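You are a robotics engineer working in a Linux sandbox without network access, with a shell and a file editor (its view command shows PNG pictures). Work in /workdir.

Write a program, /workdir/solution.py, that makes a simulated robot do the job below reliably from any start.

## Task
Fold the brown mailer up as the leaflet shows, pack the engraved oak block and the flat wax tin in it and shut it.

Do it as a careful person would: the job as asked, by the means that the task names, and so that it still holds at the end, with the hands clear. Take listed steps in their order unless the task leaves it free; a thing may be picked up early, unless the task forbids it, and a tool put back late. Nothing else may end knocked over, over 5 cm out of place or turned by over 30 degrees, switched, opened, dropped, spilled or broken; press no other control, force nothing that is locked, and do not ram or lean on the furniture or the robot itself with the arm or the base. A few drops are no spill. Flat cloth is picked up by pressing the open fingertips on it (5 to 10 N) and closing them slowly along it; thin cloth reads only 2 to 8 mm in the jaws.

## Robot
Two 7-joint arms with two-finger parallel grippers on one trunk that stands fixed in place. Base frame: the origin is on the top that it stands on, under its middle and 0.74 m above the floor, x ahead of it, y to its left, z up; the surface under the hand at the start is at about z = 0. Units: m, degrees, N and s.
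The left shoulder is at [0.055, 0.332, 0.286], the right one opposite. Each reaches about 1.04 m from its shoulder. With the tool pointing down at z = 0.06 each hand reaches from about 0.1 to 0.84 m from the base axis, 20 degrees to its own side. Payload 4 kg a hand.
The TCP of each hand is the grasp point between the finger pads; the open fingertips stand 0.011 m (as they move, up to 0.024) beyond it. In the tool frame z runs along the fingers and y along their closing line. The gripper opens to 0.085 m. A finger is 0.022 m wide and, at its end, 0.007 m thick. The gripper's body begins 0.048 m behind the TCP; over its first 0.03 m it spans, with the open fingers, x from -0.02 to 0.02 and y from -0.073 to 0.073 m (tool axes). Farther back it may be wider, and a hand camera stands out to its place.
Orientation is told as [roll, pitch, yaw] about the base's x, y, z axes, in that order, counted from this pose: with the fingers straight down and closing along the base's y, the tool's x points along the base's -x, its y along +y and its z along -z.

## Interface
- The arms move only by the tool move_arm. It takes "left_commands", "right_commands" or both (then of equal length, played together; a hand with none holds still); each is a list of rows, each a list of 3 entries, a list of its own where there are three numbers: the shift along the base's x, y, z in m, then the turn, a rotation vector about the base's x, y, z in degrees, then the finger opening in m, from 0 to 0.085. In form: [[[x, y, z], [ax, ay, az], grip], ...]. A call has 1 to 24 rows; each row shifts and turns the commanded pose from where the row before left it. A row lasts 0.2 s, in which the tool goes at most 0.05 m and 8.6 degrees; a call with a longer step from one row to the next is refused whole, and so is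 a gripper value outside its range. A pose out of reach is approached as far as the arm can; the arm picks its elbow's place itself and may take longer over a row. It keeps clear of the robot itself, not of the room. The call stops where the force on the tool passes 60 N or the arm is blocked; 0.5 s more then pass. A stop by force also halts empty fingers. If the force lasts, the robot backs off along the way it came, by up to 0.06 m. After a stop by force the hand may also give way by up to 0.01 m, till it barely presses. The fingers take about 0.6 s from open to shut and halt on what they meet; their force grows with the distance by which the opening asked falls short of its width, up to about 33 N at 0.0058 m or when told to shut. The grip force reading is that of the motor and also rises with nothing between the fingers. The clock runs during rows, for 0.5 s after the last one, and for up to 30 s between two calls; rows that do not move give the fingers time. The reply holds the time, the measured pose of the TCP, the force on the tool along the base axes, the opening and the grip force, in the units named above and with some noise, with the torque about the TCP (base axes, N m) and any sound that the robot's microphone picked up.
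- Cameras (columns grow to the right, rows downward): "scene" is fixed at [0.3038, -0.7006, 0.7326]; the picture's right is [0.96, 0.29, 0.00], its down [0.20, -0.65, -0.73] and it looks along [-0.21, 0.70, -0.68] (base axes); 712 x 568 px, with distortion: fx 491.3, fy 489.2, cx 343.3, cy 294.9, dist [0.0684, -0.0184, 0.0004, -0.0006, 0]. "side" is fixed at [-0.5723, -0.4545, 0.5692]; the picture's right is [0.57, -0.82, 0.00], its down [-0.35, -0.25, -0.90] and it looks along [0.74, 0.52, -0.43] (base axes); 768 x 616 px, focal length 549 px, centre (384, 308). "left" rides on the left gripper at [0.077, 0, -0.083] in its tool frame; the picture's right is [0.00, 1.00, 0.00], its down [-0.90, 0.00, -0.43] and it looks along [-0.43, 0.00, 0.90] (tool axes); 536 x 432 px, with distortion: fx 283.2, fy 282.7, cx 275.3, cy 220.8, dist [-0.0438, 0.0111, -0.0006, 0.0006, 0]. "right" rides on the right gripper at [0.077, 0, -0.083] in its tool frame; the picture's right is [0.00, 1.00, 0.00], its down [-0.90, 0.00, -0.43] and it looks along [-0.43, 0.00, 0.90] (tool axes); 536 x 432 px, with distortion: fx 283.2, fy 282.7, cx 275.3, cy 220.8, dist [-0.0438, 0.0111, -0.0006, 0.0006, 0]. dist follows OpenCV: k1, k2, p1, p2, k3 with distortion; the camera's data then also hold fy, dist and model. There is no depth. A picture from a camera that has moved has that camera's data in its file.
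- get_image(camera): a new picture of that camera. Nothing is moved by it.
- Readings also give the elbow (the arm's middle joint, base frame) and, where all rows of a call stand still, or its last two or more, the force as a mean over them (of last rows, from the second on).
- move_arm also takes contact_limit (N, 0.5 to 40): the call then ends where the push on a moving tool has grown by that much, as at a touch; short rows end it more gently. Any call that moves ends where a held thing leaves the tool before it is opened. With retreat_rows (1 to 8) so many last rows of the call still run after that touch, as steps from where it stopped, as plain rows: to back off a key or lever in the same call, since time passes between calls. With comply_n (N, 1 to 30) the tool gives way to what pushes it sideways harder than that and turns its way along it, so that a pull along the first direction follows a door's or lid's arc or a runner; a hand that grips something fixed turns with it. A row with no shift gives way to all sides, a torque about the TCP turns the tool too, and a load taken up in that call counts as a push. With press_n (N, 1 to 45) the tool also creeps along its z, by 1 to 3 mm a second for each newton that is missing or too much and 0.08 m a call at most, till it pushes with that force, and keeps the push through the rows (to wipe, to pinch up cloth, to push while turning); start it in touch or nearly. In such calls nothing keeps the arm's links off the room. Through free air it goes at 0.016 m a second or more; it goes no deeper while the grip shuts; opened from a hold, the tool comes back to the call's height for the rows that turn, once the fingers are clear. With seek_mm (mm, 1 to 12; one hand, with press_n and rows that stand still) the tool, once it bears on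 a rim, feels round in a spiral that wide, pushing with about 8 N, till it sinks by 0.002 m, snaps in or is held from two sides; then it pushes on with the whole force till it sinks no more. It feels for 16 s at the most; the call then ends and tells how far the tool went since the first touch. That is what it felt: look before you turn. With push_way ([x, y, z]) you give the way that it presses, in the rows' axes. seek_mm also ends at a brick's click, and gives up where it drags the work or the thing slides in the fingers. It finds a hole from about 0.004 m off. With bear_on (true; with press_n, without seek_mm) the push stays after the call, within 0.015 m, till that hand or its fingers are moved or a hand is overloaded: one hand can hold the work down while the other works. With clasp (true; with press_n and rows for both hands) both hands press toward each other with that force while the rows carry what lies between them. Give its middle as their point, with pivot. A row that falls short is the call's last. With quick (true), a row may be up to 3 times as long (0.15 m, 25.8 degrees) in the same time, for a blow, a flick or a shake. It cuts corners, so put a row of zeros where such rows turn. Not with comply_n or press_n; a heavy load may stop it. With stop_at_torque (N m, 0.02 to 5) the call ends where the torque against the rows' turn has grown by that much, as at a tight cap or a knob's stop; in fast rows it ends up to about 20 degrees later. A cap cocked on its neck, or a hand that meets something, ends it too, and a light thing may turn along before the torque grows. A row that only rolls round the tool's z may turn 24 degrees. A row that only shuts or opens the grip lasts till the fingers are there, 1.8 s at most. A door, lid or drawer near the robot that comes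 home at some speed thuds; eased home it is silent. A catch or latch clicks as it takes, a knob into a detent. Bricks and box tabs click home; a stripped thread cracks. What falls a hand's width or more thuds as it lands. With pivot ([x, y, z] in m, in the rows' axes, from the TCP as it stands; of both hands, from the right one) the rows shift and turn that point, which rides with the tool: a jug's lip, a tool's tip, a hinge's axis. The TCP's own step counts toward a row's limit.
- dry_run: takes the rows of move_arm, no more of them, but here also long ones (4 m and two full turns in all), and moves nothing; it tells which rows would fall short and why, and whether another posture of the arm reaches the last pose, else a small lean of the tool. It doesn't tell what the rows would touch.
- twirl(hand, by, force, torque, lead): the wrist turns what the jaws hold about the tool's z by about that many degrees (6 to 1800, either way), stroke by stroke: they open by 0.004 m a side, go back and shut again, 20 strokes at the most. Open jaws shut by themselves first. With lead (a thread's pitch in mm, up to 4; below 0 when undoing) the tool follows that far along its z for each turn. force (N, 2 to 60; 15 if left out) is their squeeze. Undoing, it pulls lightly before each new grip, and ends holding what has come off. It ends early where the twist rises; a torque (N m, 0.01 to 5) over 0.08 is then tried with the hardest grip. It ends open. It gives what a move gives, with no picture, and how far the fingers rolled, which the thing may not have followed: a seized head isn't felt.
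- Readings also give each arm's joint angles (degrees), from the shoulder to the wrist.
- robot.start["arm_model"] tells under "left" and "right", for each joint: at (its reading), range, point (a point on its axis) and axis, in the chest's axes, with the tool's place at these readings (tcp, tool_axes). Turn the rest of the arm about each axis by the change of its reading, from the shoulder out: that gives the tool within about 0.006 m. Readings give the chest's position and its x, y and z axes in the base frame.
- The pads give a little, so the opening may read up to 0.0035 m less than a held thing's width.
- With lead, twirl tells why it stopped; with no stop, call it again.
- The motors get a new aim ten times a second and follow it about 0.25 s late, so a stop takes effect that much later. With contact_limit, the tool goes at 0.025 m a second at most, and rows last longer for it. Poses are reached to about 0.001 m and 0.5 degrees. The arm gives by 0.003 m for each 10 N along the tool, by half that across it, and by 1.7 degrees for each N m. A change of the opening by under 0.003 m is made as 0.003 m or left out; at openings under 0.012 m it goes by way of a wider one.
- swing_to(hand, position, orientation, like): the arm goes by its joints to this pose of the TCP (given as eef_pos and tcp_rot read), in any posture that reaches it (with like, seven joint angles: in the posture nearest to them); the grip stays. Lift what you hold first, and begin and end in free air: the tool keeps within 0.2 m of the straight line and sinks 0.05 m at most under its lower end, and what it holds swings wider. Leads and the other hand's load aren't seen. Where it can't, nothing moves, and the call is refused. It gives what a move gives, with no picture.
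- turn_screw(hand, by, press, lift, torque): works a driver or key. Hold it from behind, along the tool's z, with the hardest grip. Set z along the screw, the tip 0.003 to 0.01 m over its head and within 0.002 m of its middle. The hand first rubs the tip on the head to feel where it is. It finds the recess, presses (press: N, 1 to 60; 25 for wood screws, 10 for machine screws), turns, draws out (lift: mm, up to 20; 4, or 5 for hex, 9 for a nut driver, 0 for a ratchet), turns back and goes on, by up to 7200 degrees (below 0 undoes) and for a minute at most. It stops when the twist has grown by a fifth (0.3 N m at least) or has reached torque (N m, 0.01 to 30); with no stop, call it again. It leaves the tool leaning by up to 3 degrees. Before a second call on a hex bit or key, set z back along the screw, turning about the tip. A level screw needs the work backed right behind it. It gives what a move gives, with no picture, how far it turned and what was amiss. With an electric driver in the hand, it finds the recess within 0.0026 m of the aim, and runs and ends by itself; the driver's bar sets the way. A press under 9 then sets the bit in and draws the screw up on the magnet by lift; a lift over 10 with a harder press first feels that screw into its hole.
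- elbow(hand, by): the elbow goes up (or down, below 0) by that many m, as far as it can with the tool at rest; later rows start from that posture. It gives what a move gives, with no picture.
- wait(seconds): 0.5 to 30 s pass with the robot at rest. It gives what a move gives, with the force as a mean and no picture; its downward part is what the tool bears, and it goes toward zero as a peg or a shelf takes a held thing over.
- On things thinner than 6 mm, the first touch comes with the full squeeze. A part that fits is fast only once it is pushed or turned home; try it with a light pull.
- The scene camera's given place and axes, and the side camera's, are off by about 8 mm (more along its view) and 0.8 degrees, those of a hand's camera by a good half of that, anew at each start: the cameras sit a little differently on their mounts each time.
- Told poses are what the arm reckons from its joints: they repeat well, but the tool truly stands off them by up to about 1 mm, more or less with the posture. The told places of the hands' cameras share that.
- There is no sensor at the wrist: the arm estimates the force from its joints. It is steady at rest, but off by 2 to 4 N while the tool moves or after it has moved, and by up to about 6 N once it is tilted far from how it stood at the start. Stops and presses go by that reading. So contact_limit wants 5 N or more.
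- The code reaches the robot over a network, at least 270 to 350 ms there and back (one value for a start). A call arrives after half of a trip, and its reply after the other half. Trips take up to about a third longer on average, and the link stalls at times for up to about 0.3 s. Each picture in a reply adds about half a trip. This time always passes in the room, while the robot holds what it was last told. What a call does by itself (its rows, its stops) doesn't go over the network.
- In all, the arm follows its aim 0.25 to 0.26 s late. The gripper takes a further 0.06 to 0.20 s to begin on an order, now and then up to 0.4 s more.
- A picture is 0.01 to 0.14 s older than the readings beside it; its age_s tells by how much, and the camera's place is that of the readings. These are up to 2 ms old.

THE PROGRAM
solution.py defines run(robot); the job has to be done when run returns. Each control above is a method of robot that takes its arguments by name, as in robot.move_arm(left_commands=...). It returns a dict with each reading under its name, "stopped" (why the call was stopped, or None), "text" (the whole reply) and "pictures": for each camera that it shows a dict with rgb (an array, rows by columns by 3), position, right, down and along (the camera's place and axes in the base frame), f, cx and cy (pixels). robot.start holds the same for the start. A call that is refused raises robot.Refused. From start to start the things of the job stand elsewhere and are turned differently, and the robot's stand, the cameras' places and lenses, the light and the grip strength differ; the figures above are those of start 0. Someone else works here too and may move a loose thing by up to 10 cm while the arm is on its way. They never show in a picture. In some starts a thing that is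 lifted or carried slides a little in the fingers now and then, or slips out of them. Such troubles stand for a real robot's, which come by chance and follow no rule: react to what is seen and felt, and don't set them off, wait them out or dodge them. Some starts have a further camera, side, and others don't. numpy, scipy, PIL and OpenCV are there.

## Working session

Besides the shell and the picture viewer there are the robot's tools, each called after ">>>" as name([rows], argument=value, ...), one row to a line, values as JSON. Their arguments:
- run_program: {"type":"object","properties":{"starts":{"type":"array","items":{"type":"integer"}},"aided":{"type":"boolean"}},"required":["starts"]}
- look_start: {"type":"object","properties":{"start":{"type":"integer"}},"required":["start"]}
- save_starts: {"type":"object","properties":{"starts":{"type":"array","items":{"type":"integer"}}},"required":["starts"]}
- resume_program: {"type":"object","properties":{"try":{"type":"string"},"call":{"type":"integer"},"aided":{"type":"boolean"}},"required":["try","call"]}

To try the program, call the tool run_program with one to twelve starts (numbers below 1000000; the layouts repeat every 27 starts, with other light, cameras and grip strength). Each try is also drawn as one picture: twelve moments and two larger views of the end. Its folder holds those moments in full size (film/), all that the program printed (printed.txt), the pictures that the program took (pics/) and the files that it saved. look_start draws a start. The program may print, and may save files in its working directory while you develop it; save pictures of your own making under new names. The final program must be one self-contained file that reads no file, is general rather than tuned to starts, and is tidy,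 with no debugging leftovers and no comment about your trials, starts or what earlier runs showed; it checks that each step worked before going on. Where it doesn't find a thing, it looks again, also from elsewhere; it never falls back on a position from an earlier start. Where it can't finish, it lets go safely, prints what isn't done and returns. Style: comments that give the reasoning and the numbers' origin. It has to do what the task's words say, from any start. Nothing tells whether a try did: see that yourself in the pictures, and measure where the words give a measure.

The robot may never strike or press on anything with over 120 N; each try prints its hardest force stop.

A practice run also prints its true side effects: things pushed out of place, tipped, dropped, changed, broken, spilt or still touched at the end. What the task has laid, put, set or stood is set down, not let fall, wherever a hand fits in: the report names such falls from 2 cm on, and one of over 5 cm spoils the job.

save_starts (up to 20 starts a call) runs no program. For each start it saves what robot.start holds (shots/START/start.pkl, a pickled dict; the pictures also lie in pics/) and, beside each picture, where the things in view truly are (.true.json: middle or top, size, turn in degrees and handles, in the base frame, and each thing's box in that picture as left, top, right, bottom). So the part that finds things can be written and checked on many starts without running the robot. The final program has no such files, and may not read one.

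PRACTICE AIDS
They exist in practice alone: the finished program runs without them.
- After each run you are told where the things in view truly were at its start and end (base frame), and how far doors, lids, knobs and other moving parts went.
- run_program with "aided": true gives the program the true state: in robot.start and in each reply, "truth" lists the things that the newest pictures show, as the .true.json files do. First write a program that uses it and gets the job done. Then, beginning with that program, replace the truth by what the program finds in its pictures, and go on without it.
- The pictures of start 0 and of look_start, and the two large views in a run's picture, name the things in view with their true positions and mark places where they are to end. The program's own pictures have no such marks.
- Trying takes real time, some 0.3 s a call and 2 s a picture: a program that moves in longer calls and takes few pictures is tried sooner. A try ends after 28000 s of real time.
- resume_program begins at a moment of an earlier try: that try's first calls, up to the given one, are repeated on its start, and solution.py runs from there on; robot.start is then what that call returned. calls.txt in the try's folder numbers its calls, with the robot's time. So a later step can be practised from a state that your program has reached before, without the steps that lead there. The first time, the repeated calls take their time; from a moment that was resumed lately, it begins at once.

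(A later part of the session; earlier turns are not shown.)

>>> resume_program(try="056_start13", call=60, aided=true)

```text
start 13: the program ran to its end; ended at 670 s after 257 calls; force stops 0; side effects: sample mailer front is still touched; picture: runs/066_start13/film.png
truly, at the start (base frame, m): brown mailer middle [0.171, 0.139, 0.002], turned 103.0 degrees; engraved oak block middle [0.059, -0.208, 0.01], turned 34.0 degrees; brown mailer inside top [0.167, 0.139, 0.003], turned 103.0 degrees; flat wax tin middle [0.314, 0.508, 0.01], turned 35.0 degrees; brown mailer left front ear middle [0.292, 0.037, 0.002], turned to -0.0 degrees (shut 90.0, open 0.0); brown mailer left wall top middle [0.211, -0.03, 0.002], turned to 0.0 degrees (shut 90.0, open 0.0); brown mailer left outer wall middle [0.203, 0.006, 0.002], turned to 0.0 degrees (shut 90.0, open 0.0); brown mailer left inner wall middle [0.22, -0.065, 0.002], turned to 0.0 degrees (shut 90.0, open 0.0); brown mailer front wall middle [0.263, 0.162, 0.002], turned to 0.0 degrees (shut 90.0, open 0.0); brown mailer left back ear middle [0.109, -0.006, 0.002], turned to 0.0 degrees (shut 90.0, open 0.0); brown mailer right front ear middle [0.232, 0.285, 0.002], turned to -0.0 degrees (shut 90.0, open 0.0); brown mailer back wall middle [0.078, 0.117, 0.002], turned to -0.0 degrees (shut 90.0, open 0.0); brown mailer right outer wall middle [0.139, 0.273, 0.002], turned to 0.0 degrees (shut 90.0, open 0.0); brown mailer left lid wing middle [0.014, -0.018, 0.002], turned to 0.0 degrees (shut 90.0, open 0.0); brown mailer right wall top middle [0.13, 0.309, 0.002], turned to 0.0 degrees (shut 90.0, open 0.0)
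truly, at the end (base frame, m): brown mailer middle [0.231, 0.068, 0.002], turned -90.0 degrees; engraved oak block middle [0.162, 0.57, 0.01], turned 45.0 degrees; brown mailer inside top [0.235, 0.068, 0.003], turned -90.0 degrees; flat wax tin middle [0.314, 0.508, 0.01], turned 35.0 degrees; brown mailer front wall middle [0.169, 0.068, 0.035], turned to 89.3 degrees (shut 90.0, open 0.0); brown mailer left front ear middle [0.197, 0.171, 0.034], turned to 83.1 degrees (shut 90.0, open 0.0); brown mailer right inner wall middle [0.231, -0.068, 0.072], turned to 68.3 degrees (shut 90.0, open 0.0); brown mailer right lid wing middle [0.324, -0.033, 0.129], turned to 69.6 degrees (shut 90.0, open 0.0); brown mailer left outer wall middle [0.231, 0.205, 0.002], turned to 0.2 degrees (shut 90.0, open 0.0); brown mailer right wall top middle [0.231, -0.09, 0.046], turned to 28.7 degrees (shut 90.0, open 0.0); brown mailer right back ear middle [0.272, -0.04, 0.038], turned to 73.6 degrees (shut 90.0, open 0.0); brown mailer left back ear middle [0.272, 0.177, 0.038], turned to 69.5 degrees (shut 90.0, open 0.0); brown mailer right front ear middle [0.196, -0.035, 0.034], turned to 84.8 degrees (shut 90.0, open 0.0); brown mailer right outer wall middle [0.231, -0.062, 0.022], turned to 37.7 degrees (shut 90.0, open 0.0); brown mailer back wall middle [0.298, 0.068, 0.035], turned to 80.3 degrees (shut 90.0, open 0.0); brown mailer left wall top middle [0.231, 0.242, 0.002], turned to 0.7 degrees (shut 90.0, open 0.0)
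truly, parts that move: brown mailer left front ear turns from 90 (shut) to 0 (open) degrees: -0 at the start, -0 to 147.6 on the way, 83.1 at the end; brown mailer left wall top turns from 90 (shut) to 0 (open) degrees: 0 at the start, 0 to 1.1 on the way, 0.7 at the end; brown mailer left outer wall turns from 90 (shut) to 0 (open) degrees: 0 at the start, -2 to 1.6 on the way, 0.2 at the end; brown mailer left inner wall turns from 90 (shut) to 0 (open) degrees: 0 at the start, 0 to 0.9 on the way, 0.7 at the end; brown mailer front wall turns from 90 (shut) to 0 (open) degrees: 0 at the start, 0 to 104 on the way, 89.3 at the end; brown mailer left back ear turns from 90 (shut) to 0 (open) degrees: 0 at the start, -70 to 120.6 on the way, 69.5 at the end; brown mailer right front ear turns from 90 (shut) to 0 (open) degrees: -0 at the start, -0 to 142.6 on the way, 84.8 at the end; brown mailer back wall turns from 90 (shut) to 0 (open) degrees: -0 at the start, -0.6 to 159.8 on the way, 80.3 at the end
{'front': 90, 'lid': 6, 'back': 72}
TRUE  (221.4,-45.2,0.0) front=89 back=74
{'front': 89, 'lid': -24, 'back': 84, 'left back ear': -38, 'right back ear': -38}
TRUE  (148.2,132.4,27.0) front=89 back=82 lbe=-36 lid=-23 rbe=-36
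an ear did not stay in
{'front': 88, 'lid': -23, 'back': 77, 'left back ear': 85, 'right back ear': -38, 'left front ear': 30}
TRUE  (232.2,-63.0,0.0) front=90 back=76 lw=75 lfe=83 rbe=-36 lbe=70 lid=-24
an ear did not stay in
{'front': 89, 'lid': -24, 'back': 79, 'left back ear': 85, 'right back ear': 85, 'left front ear': 30, 'right front ear': 30}
TRUE  (231.2,69.0,0.0) front=90 lfe=83 lbe=70 rw=70 back=78 rfe=83 rbe=67 lw=75
its tabs did not click home
{'front': 89, 'lid': -23, 'back': 79, 'left back ear': 85, 'right back ear': 85, 'left front ear': 30, 'right front ear': 30}
TRUE  (230.8,67.8,0.0) front=89 lfe=83 ri=68 rw=70 rt=29 rbe=74 lbe=70 rfe=85 ro=38 back=80
```

```bash
cd /workdir && R=runs/066_start13; cut -c1-200 $R/log.txt | sed 's/ front=89//;s/ front=90//'
```

```text
== 3 call 45 t 314.7
1 c48 r[-62  31   5] F[ 0  0 -1] g3 (148.6,132.6,27.0) back=73
2 c52 l[201  24 180] F[-1 -2  3] g0 r[-62  31   5] F[ 0  0 -1] g3 (148.6,132.6,27.0) back=73
3 c54 l[176  23  74] F[-1 -1  2] g0 r[-61  31   5] F[0 0 0] g3 (148.6,132.6,27.0) back=73
4 c56 l[134  24  36] F[0 0 3] g0 r[-62  31   5] F[0 0 0] g3 (148.7,132.8,27.0) back=73
5 c58 l[93 24 40] F[3 0 2] g0 r[-62  31   5] F[0 0 0] g3 (148.7,132.8,27.0) back=73
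6 c60 l[87 23 44] F[2 0 1] g0 r[-61  31   5] F[-1  0 -1] g3 (148.2,132.8,27.0) back=74
7 c62 l[77 24 46] F[1 0 1] g0 r[-61  31   5] F[-1  0  0] g3 (148.2,132.5,27.0) back=84
8 c64 l[69 24 46] F[ 1 -1  2] g0 r[-62  31   5] F[-1  1 -1] g3 (148.2,132.5,27.0) back=93
9 c66 l[60 24 46] F[ 4 -2  2] g0 r[-62  31   4] F[-1  0 -1] g3 (148.2,132.5,27.0) back=103
10 c68 l[52 24 43] F[ 3 -1  2] g0 r[-62  31   5] F[-3 -1 -1] g3 (148.2,131.8,27.0) back=113 lid=-3
11 c70 l[44 24 39] F[5 1 3] g0 r[-62  32   5] F[-3 -1 -2] g3 (148.2,131.8,27.0) back=123 lid=-16
12 c72 l[38 24 35] F[5 0 6] g0 r[-61  30   4] F[-3 -1 -1] g3 (146.8,131.3,26.0) back=131 lid=-27
13 c74 l[33 24 32] F[11  2  4] g0 r[-61  31   4] F[-8  0 -2] g3 (143.8,129.3,26.0) back=137 lbe=-3 lid=-36 rbe=-3
14 c76 l[30 24 30] F[18  3 15] g0 r[-61  31   4] F[-14  -2  -1] g3 (141.3,127.1,26.0) back=142 front=91 lbe=-10 lid=-45 rbe=-10
   call 77 force {'left': array([22.1, 12.5, 22.4]), 'right': array([-13.9, -10.3,  -0.5])}
15 c78 l[27 23 27] F[25  2 22] g0 r[-61  31   4] F[-17  -3   0] g3 (138.8,125.6,26.0) back=146 front=91 lbe=-21 lid=-54 rbe=-21
   call 79 force {'left': array([26.5, 13.5, 41.9]), 'right': array([-14. , -10.1,   0.1])}
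16 c80 l[25 24 23] F[30  1 42] g0 r[-61  31   4] F[-17  -3   0] g3 (138.8,125.6,26.0) back=151 front=91 lbe=-33 lid=-62 rbe=-33
   call 81 force {'left': array([18.4, 11.2, 24. ]), 'right': array([-14.1, -10.3,  -0.1])}
17 c83 l[12 24 24] F[ 7 -2  9] g0 r[-62  31   4] F[-10   0   0] g3 (143.8,129.1,26.0) back=158 lbe=-68 lid=-71 rbe=-68
18 c85 l[13 24 29] F[ 2 -1  6] g0 r[-61  30   4] F[-3  0 -1] g3 (147.8,132.1,26.0) back=153 lbe=-56 lid=-62 rbe=-56
19 c87 l[22 25 32] F[1 2 3] g0 r[-62  31   5] F[-1  0 -1] g3 (149.0,132.3,27.0) back=145 lbe=-36 lid=-48 rbe=-36
20 c89 l[35 24 34] F[ 1 -1  4] g0 r[-61  31   4] F[-1  0  0] g3 (148.2,132.5,27.0) back=135 lbe=-36 lid=-32 rbe=-36
21 c91 l[43 24 39] F[ 1 -1  2] g0 r[-61  31   4] F[-2  0  0] g3 (148.2,132.3,27.0) back=124 lbe=-36 lid=-25 rbe=-36
22 c93 l[50 24 43] F[ 2 -2  3] g0 r[-61  31   4] F[-2  0 -1] g3 (148.2,132.5,27.0) back=115 lbe=-36 lid=-25 rbe=-36
23 c95 l[60 24 46] F[0 0 3] g0 r[-61  31   4] F[ 0  0 -1] g3 (148.2,132.3,27.0) back=104 lbe=-36 lid=-25 rbe=-36
24 c97 l[68 25 46] F[-1  0  2] g0 r[-62  31   5] F[0 0 0] g3 (148.7,132.5,27.0) back=95 lbe=-36 lid=-24 rbe=-36
25 c99 l[121  24  44] F[0 1 2] g0 r[-61  31   5] F[ 0  1 -1] g3 (148.2,132.5,27.0) back=89 lbe=-36 lid=-23 rbe=-36
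26 c101 l[170  24  45] F[-1 -1  2] g0 r[-62  31   5] F[0 1 0] g3 (148.6,132.4,27.0) back=87 lbe=-36 lid=-23
27 c103 l[236  24  35] F[-1  0  3] g0 r[-61  31   5] F[-1  0  0] g3 (148.2,132.4,27.0) back=86 lbe=-36 lid=-23
28 c105 l[280  24  44] F[-1 -2  2] g0 r[-61  31   5] F[-2  1 -1] g3 (148.2,132.4,27.0) back=85 lbe=-36 lid=-23
29 c107 l[285  24 150] F[ 1 -2  2] g0 r[-61  31   5] F[ 0  1 -1] g3 (148.2,132.4,27.0) back=84 lbe=-36 lid=-23
30 c110 r[-61  31   5] F[0 1 0] g3 (148.4,132.4,27.0) back=83 lbe=-36 lid=-23
== 4 call 113 t 387.2
== 5 call 146 t 483.7
== 6 call 178 t 577.5
1 c180 l[-62  42   5] F[ 0 -1  3] g3 r[ -11 -138  185] F[-1  1  0] g85 (231.2,69.0,0.0) back=78 lbe=70 rbe=67 rfe=83 rw=70
2 c182 l[-62  42   5] F[ 0 -1  3] g3 r[ -11 -138  185] F[-1  1  0] g85 (231.2,69.0,0.0) back=78 lbe=70 rbe=67 rfe=83 rw=70
3 c184 l[-62  42   5] F[ 0 -1  3] g3 r[ -11 -138  185] F[-1  1  0] g85 (231.2,69.0,0.0) back=78 lbe=70 rbe=67 rfe=83 rw=70
4 c186 l[-62  42   5] F[ 0 -1  3] g3 r[ -11 -138  185] F[-1  1  0] g85 (231.2,69.0,0.0) back=78 lbe=70 rbe=67 rfe=83 rw=70
5 c188 l[-62  42   5] F[ 0 -1  3] g3 r[ -11 -138  185] F[-1  1  0] g85 (231.2,69.0,0.0) back=78 lbe=70 rbe=67 rfe=83 rw=70
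6 c190 l[-62  42   5] F[0 0 3] g3 r[ -11 -138  185] F[-1  1  0] g85 (231.2,69.0,0.0) back=78 lbe=70 rbe=67 rfe=83 rw=70
7 c192 l[-62  42   5] F[0 0 3] g3 r[ -11 -138  185] F[-1  0  0] g85 (231.2,69.0,0.0) back=78 lbe=70 rbe=67 rfe=83 rw=70
8 c194 l[-61  42   5] F[ 0 -1  3] g3 r[ -11 -137  185] F[-1  0  0] g85 (230.8,68.2,0.0) back=78 lbe=70 rbe=67 rfe=83 rw=70
9 c200 l[-61  42   5] F[-1  1  3] g3 r[ -11 -137  185] F[0 0 0] g0 (230.8,68.2,0.0) back=79 lbe=70 rbe=66 rfe=83 rw=70
10 c203 l[-62  43   5] F[-1  0  2] g3 r[  -7 -282   12] F[ 1  2 -2] g0 (231.2,68.0,0.0) back=80 lbe=70 rbe=66 rfe=83
11 c205 l[-59  42  43] F[ 2 -1  1] g3 r[ -11 -282   12] F[ 0  2 -2] g0 (234.2,68.0,0.0) back=80 lbe=70 rbe=66 rfe=83
12 c207 l[-58  43  43] F[ 2 -1  1] g3 r[ -10 -272    9] F[ 0  0 -2] g0 (233.8,68.0,0.0) back=80 lbe=70 rbe=66 rfe=83
13 c209 l[-59  42  43] F[1 2 1] g3 r[ -10 -247    9] F[ 0 -2 -2] g0 (233.6,70.4,0.0) back=80 lbe=70 rbe=66 rfe=83
14 c211 l[-61  42   6] F[-1  0  5] g3 r[ -13 -226   30] F[-1  0 -2] g0 (231.6,69.8,1.0) back=80 lbe=70 rbe=66 rfe=83 ri=9 ro=15 rt=10
15 c213 l[-62  43   6] F[-1  0  5] g3 r[  -9 -203   63] F[ 0  0 -1] g0 (231.4,68.6,0.0) back=78 lbe=70 rbe=67 rfe=83 ri=10 ro=32 rt=11 rw=70
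16 c215 l[-61  43   6] F[ 1 -1  5] g3 r[  -2 -177   85] F[ 0  0 -2] g0 (231.8,69.4,1.0) back=73 lbe=70 rbe=74 rfe=86 ri=7 ro=51 rt=8 rw=70
17 c217 l[-62  42   6] F[ 0 -1  4] g3 r[   1 -145  104] F[ 0  0 -2] g0 (231.2,68.8,0.0) back=72 lbe=70 rbe=82 rfe=88 ri=6 ro=69 rt=7 rw=70
18 c219 l[-62  42   6] F[ 1 -1  4] g3 r[   1 -110  112] F[-1  0 -2] g0 (231.4,69.0,0.0) back=72 lbe=70 rbe=88 rfe=89 ri=4 ro=87 rt=5 rw=70
19 c221 l[-61  43   5] F[-1  1  3] g3 r[ -1 -86 105] F[ 1 -2  0] g20 (231.2,70.0,1.0) back=72 lbe=70 rbe=92 rfe=90 ri=14 ro=90 rt=23 rw=70
20 c223 l[-61  43   5] F[ 0 -1  2] g3 r[ -2 -81  80] F[-1  1  1] g50 (231.8,69.4,1.0) back=73 lbe=70 rbe=97 rfe=90 ri=14 ro=90 rt=51 rw=70
21 c225 l[-62  42   5] F[ 0 -1  1] g3 r[  0 -81  55] F[0 2 2] g67 (231.8,69.0,0.0) back=73 lbe=70 rbe=94 rfe=89 ri=33 ro=88 rt=57 rw=70
22 c227 l[-62  42   5] F[1 0 0] g3 r[  1 -83  38] F[0 1 3] g58 (231.4,69.0,0.0) back=73 lbe=70 rbe=92 rfe=90 ri=78 ro=89 rt=40 rw=70
23 c229 l[-62  42   5] F[ 2 -2 -2] g3 r[  2 -85  35] F[ 0  2 12] g47 (231.4,68.4,0.0) back=74 lbe=70 rbe=90 rfe=90 ri=99 ro=89 rt=32 rw=74
   call 230 force {'left': array([ 2. , -2.9, -1.6]), 'right': array([-2.3, -0.9, 33.2])}
24 c231 l[-62  42   5] F[ 2 -3 -2] g3 r[  3 -82  26] F[-2 -1 33] g46 (231.4,68.4,0.0) back=74 lbe=70 rbe=89 rfe=90 ri=108 ro=89 rt=30 rw=108
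25 c233 l[-61  42   5] F[ 2 -5 -2] g3 r[  3 -83  25] F[-2  6 15] g44 (231.4,66.8,0.0) back=75 lbe=70 rbe=89 rfe=90 ri=110 ro=89 rt=31 rw=119
26 c235 l[-62  42   5] F[ 2 -6 -1] g3 r[  3 -83  24] F[ 0 10 15] g44 (231.8,65.6,0.0) back=76 lbe=70 rbe=89 rfe=90 ri=110 ro=89 rt=32 rw=119
27 c237 l[-61  43   5] F[ 2 -8  0] g3 r[  3 -85  23] F[-1 12 11] g41 (231.8,63.0,0.0) back=77 lbe=70 rbe=89 rfe=90 ri=111 ro=89 rt=34 rw=119
28 c239 l[-62  42   5] F[  3 -12  -1] g3 r[  3 -86  21] F[-2 11  8] g38 (232.4,60.0,-1.0) back=78 lbe=70 rbe=89 rfe=90 ri=113 ro=90 rt=37 rw=119
29 c241 l[-61  42   5] F[  4 -11  -2] g3 r[  3 -91  17] F[-3  2 26] g29 (232.4,60.8,-1.0) back=79 lbe=70 rbe=90 rfe=90 ri=116 ro=90 rt=45 rw=113
30 c243 l[-61  43   5] F[ 1 -4  3] g3 r[  3 -95  16] F[-2  0  3] g41 (230.8,67.0,0.0) back=80 lbe=70 rbe=89 rfe=90 ri=110 ro=89 rt=48 rw=104
31 c245 l[-62  43   5] F[-1 -2  2] g3 r[   1 -103   90] F[-1  0 -1] g40 (230.8,67.8,0.0) back=80 lbe=70 rbe=78 rfe=86 ri=68 ro=49 rt=29 rw=70
32 c247 l[-62  43   5] F[ 0 -1  2] g3 r[   1 -103   91] F[-1 -2  1] g8 (230.8,68.0,0.0) back=80 lbe=70 rbe=77 rfe=86 ri=68 ro=46 rt=29 rw=70
33 c249 l[-62  44   5] F[-1  0  2] g3 r[   0 -100   77] F[-1 -3  3] g7 (231.2,67.2,0.0) back=80 lbe=70 rbe=74 rfe=85 ri=80 ro=39 rt=38 rw=70
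34 c251 l[-62  42   5] F[ 1 -3  1] g3 r[  1 -96  76] F[-3 -1 22] g0 (231.2,67.4,0.0) back=80 lbe=70 rbe=78 rfe=86 ri=85 ro=41 rt=33 rw=70
   call 253 move_arm: stopped in row 2 (right hand): the held thing left the tool; the commanded pose is now the measured one []
35 c255 l[-62  43   5] F[ 0 -2  2] g3 r[  1 -99 130] F[-1 -1 -1] g0 (230.8,67.8,0.0) back=80 lbe=70 rbe=74 rfe=85 ri=68 ro=38 rt=29 rw=70
36 c256 l[-62  43   5] F[ 0 -2  2] g3 r[  1 -99 130] F[-1 -1 -1] g0 (230.8,67.8,0.0) back=80 lbe=70 rbe=74 rfe=85 ri=68 ro=38 rt=29 rw=70
```

```bash
cd /workdir && for r in 026 027; do echo == $r; grep -h "TRUE" runs/${r}_start0/printed.txt | cut -c1-170 | sed "s/array//;s/, 'z', 0.002, 'tilt', 0//" | tail -16; done; sed -n '/^def run/,$p' runs/027_start0/solution.py | cut -c1-240
```

```text
== 026
TRUE free (([154.6, 134.6]), 24) back=87 bearL=-41 bearR=-41 front=76 lid=-42 tuck=-1
TRUE pinched (([156.4, 135.8]), 24) back=85 bearR=-41 front=90 lid=-42 tuck=-1
TRUE moved (([205.8, -47.6]), 0) back=82 bearL=-39 bearR=-41 front=89 lid=-45
TRUE 90 (([205.8, -48.4]), 0) back=82 bearL=-39 bearR=-41 fearL=92 front=89
TRUE 140 (([205.6, -48.6]), 0) back=82 bearL=-39 bearR=-41 fearL=142 front=89
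TRUE free (([205.6, -48.6]), 0) back=82 bearL=-39 bearR=-41 fearL=82 front=89
TRUE behind (([205.6, -48.6]), 0) back=82 bearL=-39 fearL=82 front=89 lid=-45
TRUE 0 (([205.6, -49. ]), 0) back=87 bearL=-2 bearR=-41 fearL=82 front=89
TRUE 90 (([207.8, -53.6]), -2) back=92 bearL=80 bearR=-41 fearL=82 front=89 wingL=14
TRUE 140 (([209.4, -55.4]), -2) back=82 bearL=127 fearL=82 front=89 lid=-44 wingL=109
TRUE free (([208.8, -55.2]), -2) back=82 bearL=73 bearR=-40 fearL=82 front=89 wingL=62
== 027
TRUE 140 (([204.6,  54. ]), 0) back=82 bearL=-39 bearR=-39 fearR=146 front=90
TRUE free (([204.8,  54. ]), 0) back=82 bearL=-39 bearR=-39 fearR=85 front=90
TRUE hook (([180.6,  49.8]), 0) back=86 bearR=-51 fearR=85 front=90 lid=-44
TRUE 90 (([226. ,  70.2]), -1) back=137 bearR=-2 fearR=85 front=91 lid=-41 outerR=-2 wingR=-2
TRUE 140 (([223.2, 105.6]), 3, 'z', 0.005, 'tilt', 2) back=138 bearR=-1 fearR=85 front=91 lid=-38 outerL=2 outerR=-4 wingR=-3
TRUE free (([231.8,  82. ]), 0, 'z', 0.004, 'tilt', 1) back=88 bearL=-39 bearR=-13 fearR=85 front=90 outerL=1 wingR=1
TRUE moved (([205.4, -37.8]), 0) back=86 bearL=-39 bearR=-13 fearR=85 front=76 lid=-40
TRUE pinched (([203.8, -38. ]), 0) back=84 bearL=-39 bearR=-13 fearR=85 front=90 lid=-42
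TRUE  (([205.2, -53. ]), 0) back=82 bearL=-39 bearR=-13 fearR=85 front=90
TRUE 140 (([205.2, -53.6]), 0) back=82 bearL=-39 bearR=-13 fearL=144 fearR=85 front=90
TRUE free (([205.2, -53.8]), 0) back=82 bearL=-38 bearR=-13 fearL=84 fearR=85 front=90
TRUE hook (([183.8, -47.2]), 0) back=82 bearL=-38 fearL=84 fearR=85 front=90 lid=-44
TRUE 90 (([228.4, -80.8]), -3, 'z', 0.009, 'tilt', 4) back=111 bearL=42 bearR=-13 fearL=84 fearR=85 front=91 innerL=4 outerL=-18 outerR=4 topL=10 wingL=-19
TRUE 140 (([ 225.6, -103.2]), -11, 'z', 0.01, 'tilt', 5) back=111 bearL=43 bearR=-13 fearL=84 fearR=85 front=91 innerL=5 outerL=-19 outerR=5 topL=10 wingL=-16
TRUE free (([232.6, -68.2]), 0, 'z', 0.006, 'tilt', 3) back=88 bearL=11 bearR=-13 fearL=84 fearR=85 front=90 innerL=1 outerL=-8 outerR=3 topL=1 wingL=8
TRUE end (([232.6, -68. ]), 0, 'z', 0.006, 'tilt', 3) back=88 bearL=11 bearR=-13 fearL=84 fearR=85 front=90 innerL=1 outerL=-8 outerR=3 topL=1 wingL=8
def run(robot):
    r=Rig(robot); T=Truth(r); M=flat(154.4,134.6,24); h='left'; o='right'
    r.path(h,M,[((235,0,35),aim(20,0,0)),((285,0,45),aim(0,0,0)),((285,0,290),)]); r.go(h,WORLD,(330,330,290))
    r.go(o,M,(-30,0,60)); r.sync(o); r.go(o,M,(-30,0,100)); M=T('free',o)
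    G=pinch_front(r,o,M,1); st(r,M,o); M=T('pinched',o); G=M.inverse()@r.at[o]
    M=carry(r,o,G,stand(-1,205,54)); let_go(r,o,M,1); T('moved',o)
    r.transit(o,WORLD,(230,-200,290),aim(0,0,-30),0)
    G=pinch_front(r,h,M,-1); st(r,M,h); M=T('pinched',h); G=M.inverse()@r.at[h]
    M=ears(r,T,-1,G)
    r.transit(o,WORLD,(230,-250,290),aim(0,0,-30),0)
    M=carry(r,h,G,stand(1,205,54)); let_go(r,h,M,-1); M=T('moved',h)
    r.transit(h,WORLD,(230,200,290),aim(0,0,30),0)
    G=pinch_front(r,o,M,1); st(r,M,o); M=T('pinched',o); G=M.inverse()@r.at[o]
    M=ears(r,T,1,G); robot.wait(seconds=.5); T('end','scene')
```

```bash
cd /workdir; ls; ls runs | tail -20; wc -l final/*.py; cat build.py; cat ed.py; cat exp.py; cat x1.py
```

```text
build.py
chain.py
e1.py
e2.py
e3.py
e4.py
e5.py
e6.py
e7.py
ed.py
exp.py
final
final_v0
final_v1
final_v2
final_v3
geo.py
lay.py
lib0.py
lib1.py
mast.py
mk.sh
mk2.sh
model.py
mont.py
pics
rect.py
runs
shots
sim.py
solution.py
src
start0
summ.py
t1.py
t10.py
t11.py
t12.py
t13.py
t14.py
t2.py
t3.py
t4.py
t5.py
t6.py
t7.py
t8.py
t9.py
top.py
v
vt.py
x1.py
x2.py
x3.py
052_start0
053_start13
054_start0
055_start5
056_start0
056_start13
056_start5
056_start7
057_start7
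058_start13
059_start13
060_start13
061_start13
062_start13
063_start0
063_start13
063_start7
064_start13
065_start13
066_start13
  170 final/a_geo.py
  212 final/b_arms.py
  273 final/c_eyes.py
  267 final/d_plan.py
   25 final/dbg.py
  696 final/e_job.py
   76 final/harness.py
 1719 total
"""build.py [last=N] [n=N] [tr=N] [run:step ...] | final"""
import sys,pickle,zlib,base64,glob,ast,re
src='\n\n'.join(open(f'/workdir/final/{f}.py').read() for f in('a_geo','b_arms','c_eyes','d_plan','e_job'))
if sys.argv[1:]!=['final']:
    o=dict(last=99,n=99,tr=3); R={}
    for a in sys.argv[1:]:
        if '=' in a: k,v=a.split('='); o[k]=int(v)
        else:
            r,k=a.split(':'); d=sorted(glob.glob(f'/workdir/runs/{r}*'))[0]; t,s=pickle.load(open(f'{d}/state_{k}.pkl','rb'))
            R[t,int(k)]=base64.b64encode(zlib.compress(pickle.dumps(s))).decode(); print(d.split('/')[-1],[l.strip() for l in open(d+'/log.txt') if l.startswith(f'== {k} ')])
    src+='\n'+open('/workdir/final/dbg.py').read()+f"\nRESUME={R!r}\nLAST={o['last']}\nNSTEPS={o['n']}\nMAXTROUBLE={o['tr']}\n"+open('/workdir/final/harness.py').read()
ast.parse(src); open('/workdir/solution.py','w').write(src)
def sub(p,pairs):
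    p='/workdir/final/'+p+'.py'; s=open(p).read()
    for a,b in pairs:
        if isinstance(a,tuple):
            i=s.index(a[0]); j=s.index(a[1],i); s=s[:i]+b+s[j:]
        else:
            assert s.count(a)==1,(s.count(a),a); s=s.replace(a,b)
    open(p,'w').write(s)
"""exp.py file.py [run:viewcall]: builds solution.py from the parts + an experiment's run(); S = state saved at that view"""
import sys,pickle,zlib,base64,glob,ast
src='\n\n'.join(open(f'/workdir/final/{f}.py').read() for f in('a_geo','b_arms','c_eyes','d_plan','e_job','dbg'))+'\nRESUME={};LAST=NSTEPS=99;MAXTROUBLE=0\n'+open('/workdir/final/harness.py').read()
S={}
for a in sys.argv[2:]:
    r,k=a.split(':'); d=sorted(glob.glob(f'/workdir/runs/{r}*'))[0]; S[a]=pickle.load(open(f'{d}/state_{k}.pkl','rb'))
src+=f"\nS=pickle.loads(zlib.decompress(base64.b64decode({base64.b64encode(zlib.compress(pickle.dumps(S))).decode()!r})))\n"+'''
def begin(robot,key=None):
    rb=Counted(robot); job=Job(rb); at=dict(job.arms.at); op=dict(job.arms.opening)
    if S: undump(job,(S[key] if key else min(S.values(),key=lambda s:abs(s[0]-robot.start['t'])))[1])
    job.arms.at=at; job.arms.opening={h:0 if w<3.5 else w for h,w in op.items()}
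    return rb,job,job.arms
def tr(rb,tag='',cam='scene'):
    rb.get_image(camera=cam); print('TRUE',tag,rb.truth.M and fm(rb.truth.M),fa(rb.truth.new)); return rb.truth.M
def trace(rb,job,cams=('scene',),every=1,only=None):
    a=job.arms; play=a.play; n=[0]
    def play2(plan,step=35,**o):
        N=len(next(iter(plan.values()))); ok=True
        for i in range(0,N,every):
            ok=play({h:k[i:i+every] for h,k in plan.items()},step,**o); n[0]+=1; new={}
            rep=a.reply
            for c in cams: r=rb.get_image(camera=c); new.update(rb.truth.new); cv2.imwrite(f'k{n[0]:02d}_{c}.png',np.uint8(r['pictures'][c]['rgb'])[...,::-1])
            M=rb.truth.M or job.box
            LOG(n[0],f'c{rb.n}',*[f"{h[0]}{np.round(M.inverse()(a.measured(h).p)).astype(int)} F{np.round(M.R.T@vec(*rep[h+'_force'])).astype(int)} g{a.width(h):.0f}" for h in SIDE if a.at[h].p[2]<270],fm(M),fa(new,[k for k in sorted(new) if abs(new[k])>2 and (not only or any(x in k for x in only))] or ['-']))
            if not ok: break
        return ok
    a.play=play2
'''+open(sys.argv[1]).read()
ast.parse(src); open('/workdir/solution.py','w').write(src)
def save(rb,job,k): pickle.dump((rb.t,dump(job)),open(f'state_{k}.pkl','wb')); LOG(f'== {k} call',rb.n,'t',rb.t)
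def run(robot):
    rb,job,a=begin(robot); job.holder=None
    play=a.play
    def go(f,*x):
        try: f(*x)
        except Trouble as e: print(e)
        a.play=play; print({k:round(v) for k,v in job.angles.items()}); tr(rb)
    go(job.raise_back); job.hold_at('right', pinch_at(BACK_LINE, 90), BACK_STAND); save(rb,job,3)
    job.hold_at=lambda *x:None
    trace(rb,job,('scene',),only=('back','lid','wing','front','tuck'))
    go(job.crease_back); save(rb,job,4); del job.hold_at
    go(job.fold_ears,'left'); save(rb,job,5)
    go(job.fold_ears,'right'); save(rb,job,6)
    trace(rb,job,('scene',),only=('back','lid','right'))
    go(job.roll_wall,'right')
```

```bash
cd /workdir; cat final/a_geo.py final/b_arms.py
```

```text
"""Folds a die-cut mailer, packs an oak block and a wax tin in it and shuts it.

Lengths are in mm and angles in degrees. A hand's pose is that of the tip of its shut fingers.
Poses on the mailer are given in its own frame: the origin under the middle of its base, u from
the front wall toward the lid, v to the left, z up.

Creased card springs back to about 0.56 of the angle at which it was held, so every flap is folded
well past its place and held there for some seconds. The blank weighs next to nothing, so one hand
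holds it while the other folds.
"""
import itertools
import re

import cv2
import numpy as np
from scipy import ndimage, optimize
from scipy.spatial.transform import Rotation


class Trouble(Exception):
    """A step did not go as planned."""


# ---------------------------------------------------------------- geometry

def sind(angle):
    return np.sin(np.radians(angle))


def cosd(angle):
    return np.cos(np.radians(angle))


def vec(*parts):
    return np.array(parts, float)


def unit(v):
    return np.asarray(v, float) / np.linalg.norm(v)


def bearing(v):
    return np.degrees(np.arctan2(v[1], v[0]))


def wrap(angle):
    return (angle + 180) % 360 - 180


def turn(rotvec):
    return Rotation.from_rotvec(np.array(rotvec, float), degrees=True).as_matrix()


def turn_of(matrix):
    return Rotation.from_matrix(matrix).as_rotvec(degrees=True)


def axes(z, x):
    """The rotation with this z axis and its x axis as near to `x` as can be."""
    z = unit(z)
    x = unit(np.asarray(x, float) - z * np.dot(x, z))
    return np.array([x, np.cross(z, x), z]).T


class Frame:
    """A rotation R and a place p. Calling it maps points out of the frame."""

    def __init__(self, R=np.eye(3), p=(0, 0, 0)):
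        self.R, self.p = R, np.array(p, float)

    def __call__(self, points):
        return np.asarray(points, float) @ self.R.T + self.p

    def __matmul__(self, other):
        return Frame(self.R @ other.R, self(other.p))

    def inverse(self):
        return Frame(self.R.T, -self.p @ self.R)

    def shifted(self, *by):
        return Frame(self.R, self.p + by)

    def backed(self, by):
        """Drawn back along the fingers."""
        return Frame(self.R, self.p - by * self.R[:, 2])

    def at_height(self, z):
        return Frame(self.R, (*self.p[:2], z))

    def on_side(self, side):
        """A hand pose written for the left side (1), mirrored for the right (-1)."""
        mirror = np.diag([1., side, 1.])
        return Frame(mirror @ self.R @ mirror, mirror @ self.p)

    @property
    def yaw(self):
        return bearing(self.R[:, 0])


def flat(x, y, yaw=0):
    """The frame of a thing that lies on the table."""
    return Frame(turn([0, 0, yaw]), (x, y, 0))


def aim(lean_u=0, lean_v=0, camera=180):
    """Tool axes: the wrist leans toward +u and +v, the camera stands out toward that bearing."""
    z = -unit([np.tan(np.radians(lean_u)), np.tan(np.radians(lean_v)), 1])
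    x = vec(cosd(camera), sind(camera), 0)
    x[2] = -(x @ z) / z[2]
    return axes(z, x)


def pose(u, v, z, *attitude):
    return Frame(aim(*attitude), (u, v, z))


# ---------------------------------------------------------------- the things

CARD = 3.0
HALF_DEPTH = 61.4    # from the middle of the base to the front and back creases
WALL = 67.0          # height of a wall, crease to edge
LID = 119.5          # lid, from its hinge to the tuck's crease
LID_HINGE = HALF_DEPTH + WALL
TUCK_HINGE = LID_HINGE + LID
BLOCK = (100., 52., 19.)
TIN = (55., 55., 20.)


def die_cut():
    """The blank as measured in pictures of it.

    For each panel: its parent, a point on its crease, the way it runs from there, its outline."""
    panels = {
        'base': (None, None, None, [(-61.4, -103.2), (61.4, -103.2), (61.4, 103.2), (-61.4, 103.2)]),
        'front': ('base', (-61.4, 0), (-1, 0), [(-61.4, -100), (-61.4, 100), (-128.5, 100), (-128.5, 11),
                                                (-121, 8), (-117.5, 0), (-121, -8), (-128.5, -11),
                                                (-128.5, -100)]),
        'back': ('base', (61.4, 0), (1, 0), [(61.4, -100), (128.5, -100), (128.5, 100), (61.4, 100)]),
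        'lid': ('back', (128.5, 0), (1, 0), [(128.5, -92), (248, -92), (248, 92), (128.5, 92)]),
        'tuck': ('lid', (248, 0), (1, 0), [(248, -88), (291, -88), (305, -82), (311, -68), (311, 68),
                                           (305, 82), (291, 88), (248, 88)])}
    left = (('front ear', 'front', [(-65, 100), (-65, 158.5), (-111, 158.5), (-126, 132), (-127, 100)]),
            ('back ear', 'back', [(65, 100), (127, 100), (126, 132), (111, 158.5), (65, 158.5)]),
            ('outer', 'base', [(-63, 103.2), (63, 103.2), (63, 170.2), (-63, 170.2)]),
            ('top', '{} outer', [(-60, 170.2), (60, 170.2), (60, 177), (-60, 177)]),
            ('inner', '{} top', [(-59, 177), (59, 177), (56, 243.5), (-56, 243.5)]),
            ('wing', 'lid', [(131, 92), (243, 92), (223, 151), (185, 151), (171, 144), (155, 132), (141, 116),
                             (131, 96)]))
    for (hand, side), (name, parent, outline) in itertools.product(SIDE.items(), left):
        panels[f'{hand} {name}'] = (parent.format(hand), (0, side * outline[0][1]), (0, side),
                                    [(u, side * v) for u, v in outline])
    return panels


SIDE = {'left': 1, 'right': -1}
OTHER = {'left': 'right', 'right': 'left'}
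PANELS = die_cut()


def folded(angles):
    """For each panel, the frame that takes its flat coordinates to where these folds put them."""
    frames = {'base': Frame()}
    for name, (parent, crease, way, _) in PANELS.items():
        if parent:
            R = turn(vec(way[1], -way[0], 0) * angles.get(name, 0))
            crease = vec(*crease, CARD / 2)
            frames[name] = frames[parent] @ Frame(R, crease - R @ crease)
    return frames


# ---------------------------------------------------------------- the arms

TIP = 24.            # the shut fingertips stand this far beyond the TCP
WRIST = 334.         # and this far from the wrist's centre (arm_model)
UPPER_ARM, FOREARM = 421., 314.
SHOULDER = vec(60, 330, 286)   # the left one
PAD = (11., 7.)      # a fingertip's half width and its thickness
DOWN = np.diag([-1., 1., -1.])
LANE = 310.          # travelling height: over the upright lid (251) and the leaflet (265)
NEAR, FAR = 256., 705.   # the elbow's stops keep the wrist between 254 and 735 from the shoulder
JOINT_LIMITS = vec(165, 120, 170, 170, 150, 112, 171)   # a few degrees inside the joints' ranges


def shortfall(opening):
    """How far open fingertips end short of shut ones: each swings on a 57.5 mm link."""
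    return 57.5 - np.sqrt(57.5 ** 2 - (opening / 2 - 5.6) ** 2)


def from_shoulder(hand, tip):
    """The wrist as seen from the shoulder, mirrored to the left arm."""
    return tip.on_side(SIDE[hand]).backed(WRIST).p - SHOULDER


def posture(hand, tip):
    """Joint angles that reach a pose with the elbow on top."""
    wrist = from_shoulder(hand, tip)
    span = np.clip(np.linalg.norm(wrist), 200, UPPER_ARM + FOREARM - 1)

    def corner(a, b, opposite):
        return np.degrees(np.arccos((a * a + b * b - opposite ** 2) / (2 * a * b)))

    elbow = 180 - corner(UPPER_ARM, FOREARM, span)
    lift = bearing((wrist[2], np.hypot(*wrist[:2]))) - corner(UPPER_ARM, span, FOREARM)
    forearm = turn([0, 0, bearing(wrist)]) @ turn([0, lift + elbow, 0])
    R = forearm.T @ tip.on_side(SIDE[hand]).R
    roll, bend, spin = Rotation.from_matrix(R).as_euler('ZYZ', degrees=True)
    if abs(roll) > 135:
        roll, bend, spin = wrap(roll + 180), -bend, spin + 180
    return vec(-bearing(wrist), lift, 0, elbow, roll, bend, wrap(spin - 180))


def beads(start, end, radius):
    """A rod as a row of balls (x, y, z, radius)."""
    count = 2 + int(np.linalg.norm(np.subtract(end, start)) / (0.8 * radius))
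    return np.c_[np.linspace(start, end, count), np.full(count, radius)]


# The camera mast with its foot and bracket, and the columns under the two shoulders.
COLUMNS = {hand: beads((60, 330 * side, 15), (60, 330 * side, 290), 49) for hand, side in SIDE.items()}
TRUNK = np.vstack([[(0, 0, 12, 56)], beads((0, 0, 110), (-110, 0, 735), 22), *COLUMNS.values(),
                   beads((-90, 10, 102), (52, 10, 102), 21), beads((-90, -10, 102), (52, -10, 102), 21)])
ARM_GAP = 28.   # the robot keeps one arm about this far from the other
# Behind the fingers: palm, camera, its bracket and the wrist, in the tip's frame.
PALM = np.vstack([[(0, 20, -112, 31), (0, -20, -112, 31), (55, 0, -123, 26), (78, 0, -123, 26), (-35, 0, -130, 25),
                   (57, 22, -177, 28), (57, -22, -177, 28)], beads((0, 0, -175), (0, 0, -WRIST), 47)])


def hand_balls(tip, opening):
    half, short = opening / 2, shortfall(opening)
    finger = np.array([(0, half + 4, -short - 11, 11), (0, half + 7, -short - 30, 12),
                       (0, half + 10, -short - 50, 16), (0, 0.7 * half + 27, -short - 70, 16),
                       (0, 0.3 * half + 46, -92, 16)])
    balls = np.vstack([finger, finger * (1, -1, 1, 1), PALM])
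    return np.c_[tip(balls[:, :3]), balls[:, 3]]


def gap(balls, others):
    """The least distance between two sets of balls."""
    apart = np.linalg.norm(balls[:, None, :3] - others[:, :3], axis=2)
    return (apart - balls[:, 3:] - others[:, 3]).min()


def arm_balls(hand, tip, opening=0):
    """The hand and the forearm as they will stand at a pose."""
    heading, lift = posture(hand, tip)[:2]
    elbow = SHOULDER + UPPER_ARM * vec(sind(lift) * cosd(heading), -sind(lift) * sind(heading), cosd(lift))
    return np.vstack([hand_balls(tip, opening), beads(tip.backed(WRIST).p, elbow * (1, SIDE[hand], 1), 46)])


def feasible(hand, tip, opening=0, obstacles=TRUNK):
    if not NEAR <= np.linalg.norm(from_shoulder(hand, tip)) <= FAR or (abs(posture(hand, tip)) > JOINT_LIMITS).any():
        return False
    balls = arm_balls(hand, tip, opening)
    return gap(balls, obstacles) > 5 and gap(balls, COLUMNS[OTHER[hand]]) > ARM_GAP


def eased(hand, tip):
    """The pose, leant away from the shoulder about the fingertips as far as the elbow needs."""
    while np.linalg.norm(wrist := from_shoulder(hand, tip)) < NEAR + 4:
        outward = unit(wrist[:2]) * (1, SIDE[hand])
        tip = Frame(turn([-outward[1], outward[0], 0]) @ tip.R, tip.p)
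    return tip


class Arms:
    """Moves the hands to absolute poses. `at` and `opening` hold what they were last told."""

    def __init__(self, robot):
        self.robot, self.reply = robot, robot.start
        self.at = {hand: self.measured(hand) for hand in SIDE}
        self.opening = {hand: min(85, self.width(hand)) for hand in SIDE}
        self.clicks = 0

    def measured(self, hand):
        R = Rotation.from_euler('xyz', self.reply[f'{hand}_tcp_rot'], degrees=True).as_matrix() @ DOWN
        return Frame(R, vec(*self.reply[f'{hand}_eef_pos']) * 1000).backed(-TIP)

    def width(self, hand):
        return self.reply[f'{hand}_grip_width'] * 1000

    def balls(self, hand):
        """The arm and the hand where they are now."""
        tip, elbow = self.at[hand], vec(*self.reply[f'{hand}_elbow']) * 1000
        return np.vstack([hand_balls(tip, self.opening[hand]), beads(tip.backed(WRIST).p, elbow, 46),
                          beads(elbow, SHOULDER * (1, SIDE[hand], 1), 50)])

    def call(self, control, **arguments):
        try:
            self.reply = getattr(self.robot, control)(**arguments)
        except self.robot.Refused as refusal:
            raise Trouble(f'{control} was refused: {refusal}')
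        self.clicks += sum(line.count('click') for line in self.reply['text'].split('\n')
                           if line.startswith('heard'))

    def wait(self, seconds):
        self.call('wait', seconds=seconds)

    def rows_through(self, plan, step):
        """Cuts each hand's way through its keys into as many rows as the slowest hand needs."""
        rows = {hand: [(self.at[hand], self.opening[hand])] for hand in plan}
        for keys in zip(*plan.values()):
            legs = {}
            for hand, key in zip(plan, keys):
                start, opening = rows[hand][-1]
                goal, wanted = key if isinstance(key, tuple) else (key, opening)
                legs[hand] = start, opening, turn_of(goal.R @ start.R.T), goal.p - start.p, wanted - opening
            count = 1 + int(max(max(np.linalg.norm(spin) / 8, np.linalg.norm(shift) / step)
                                for _, _, spin, shift, _ in legs.values()) - 1e-6)
            for hand, (start, opening, spin, shift, widen) in legs.items():
                rows[hand] += [(Frame(turn(spin * t) @ start.R, start.p + shift * t), opening + widen * t)
                               for t in np.arange(1, count + 1) / count]
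        return {hand: way[1:] for hand, way in rows.items()}

    def play(self, plan, step=35, **options):
        """Takes the hands through their keys, each a pose or (pose, opening), `step` mm a row.

        Returns False if a touch that was asked for (contact_limit) ended the move."""
        rows = self.rows_through(plan, step)
        done, total = 0, len(next(iter(rows.values())))
        while done < total:
            commands = {}
            for hand, way in rows.items():
                tcps = [self.at[hand].backed(TIP)] + [tip.backed(TIP) for tip, _ in way[done:done + 24]]
                commands[f'{hand}_commands'] = [
                    [list((b.p - a.p) / 1000), list(turn_of(b.R @ a.R.T)), float(np.clip(opening, 0, 85)) / 1000]
                    for a, b, (_, opening) in zip(tcps, tcps[1:], way[done:])]
            self.call('move_arm', **commands, **options)
            stopped = self.reply['stopped'] or ('out of reach' if 'out of reach' in self.reply['text'] else '')
            row = re.search(r'row (\d+)', stopped)
            done = min(total, done + (int(row[1]) if row else 24))
            for hand, way in rows.items():
                self.at[hand], self.opening[hand] = way[done - 1]
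            if not stopped:
                continue
            # A stop ends the push of both hands, also of one that was holding still.
            self.at = {hand: self.measured(hand) for hand in SIDE}
            if 'left the tool' in stopped:
                # A flap that springs off the fingers is reported like this too, so the move goes
                # on. Whoever carries something checks the fingers' width.
                rest = {hand: way[done - 1:] for hand, way in rows.items()}
                return self.play(rest, step, **options)
            if 'contact_limit' in options:
                return False
            raise Trouble(stopped)
        return True

    def move(self, hand, *keys, **options):
        return self.play({hand: keys}, **options)

    def grip(self, hand, opening):
        self.move(hand, (self.at[hand], opening))

    def swing(self, hand, tip):
        """Goes by the joints. Rows would let the shoulder's joints drift toward their stops."""
        self.call('swing_to', hand=hand, position=list(tip.backed(TIP).p / 1000), like=list(posture(hand, tip)),
                  orientation=list(Rotation.from_matrix(tip.R @ DOWN).as_euler('xyz', degrees=True)))
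        self.at[hand] = self.measured(hand) if self.reply['stopped'] else tip
        if self.reply['stopped']:
            raise Trouble(self.reply['stopped'])

    def travel(self, hand, goal, opening):
        """Up, over and down to a pose in free air. Up there the hand hangs straight, within reach."""
        def over(tip):
            outward = tip.p[:2] - SHOULDER[:2] * (1, SIDE[hand])
            excess = max(0, np.linalg.norm(outward) - 590)
            options = [pose(*(tip.p[:2] - excess * unit(outward)), LANE, 0, 0, tip.yaw + by) for by in (0, 15, -15)]
            return min(options, key=lambda option: max(160, abs(posture(hand, option)[6] - posture(hand, tip)[6]),
                                                       abs(posture(hand, option)[6])))

        if self.at[hand].p[2] < LANE - 40:
            self.swing(hand, over(self.at[hand]))
        if abs(opening - self.opening[hand]) > 1:
            self.grip(hand, opening)
        if goal.p[2] < LANE - 40:
            self.swing(hand, over(goal))
        self.swing(hand, goal)

    def lower(self, hand, by):
        """Goes down by so much, or till it touches something. Returns whether it did."""
        return not self.move(hand, self.at[hand].shifted(0, 0, -by), step=5, contact_limit=7)
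```

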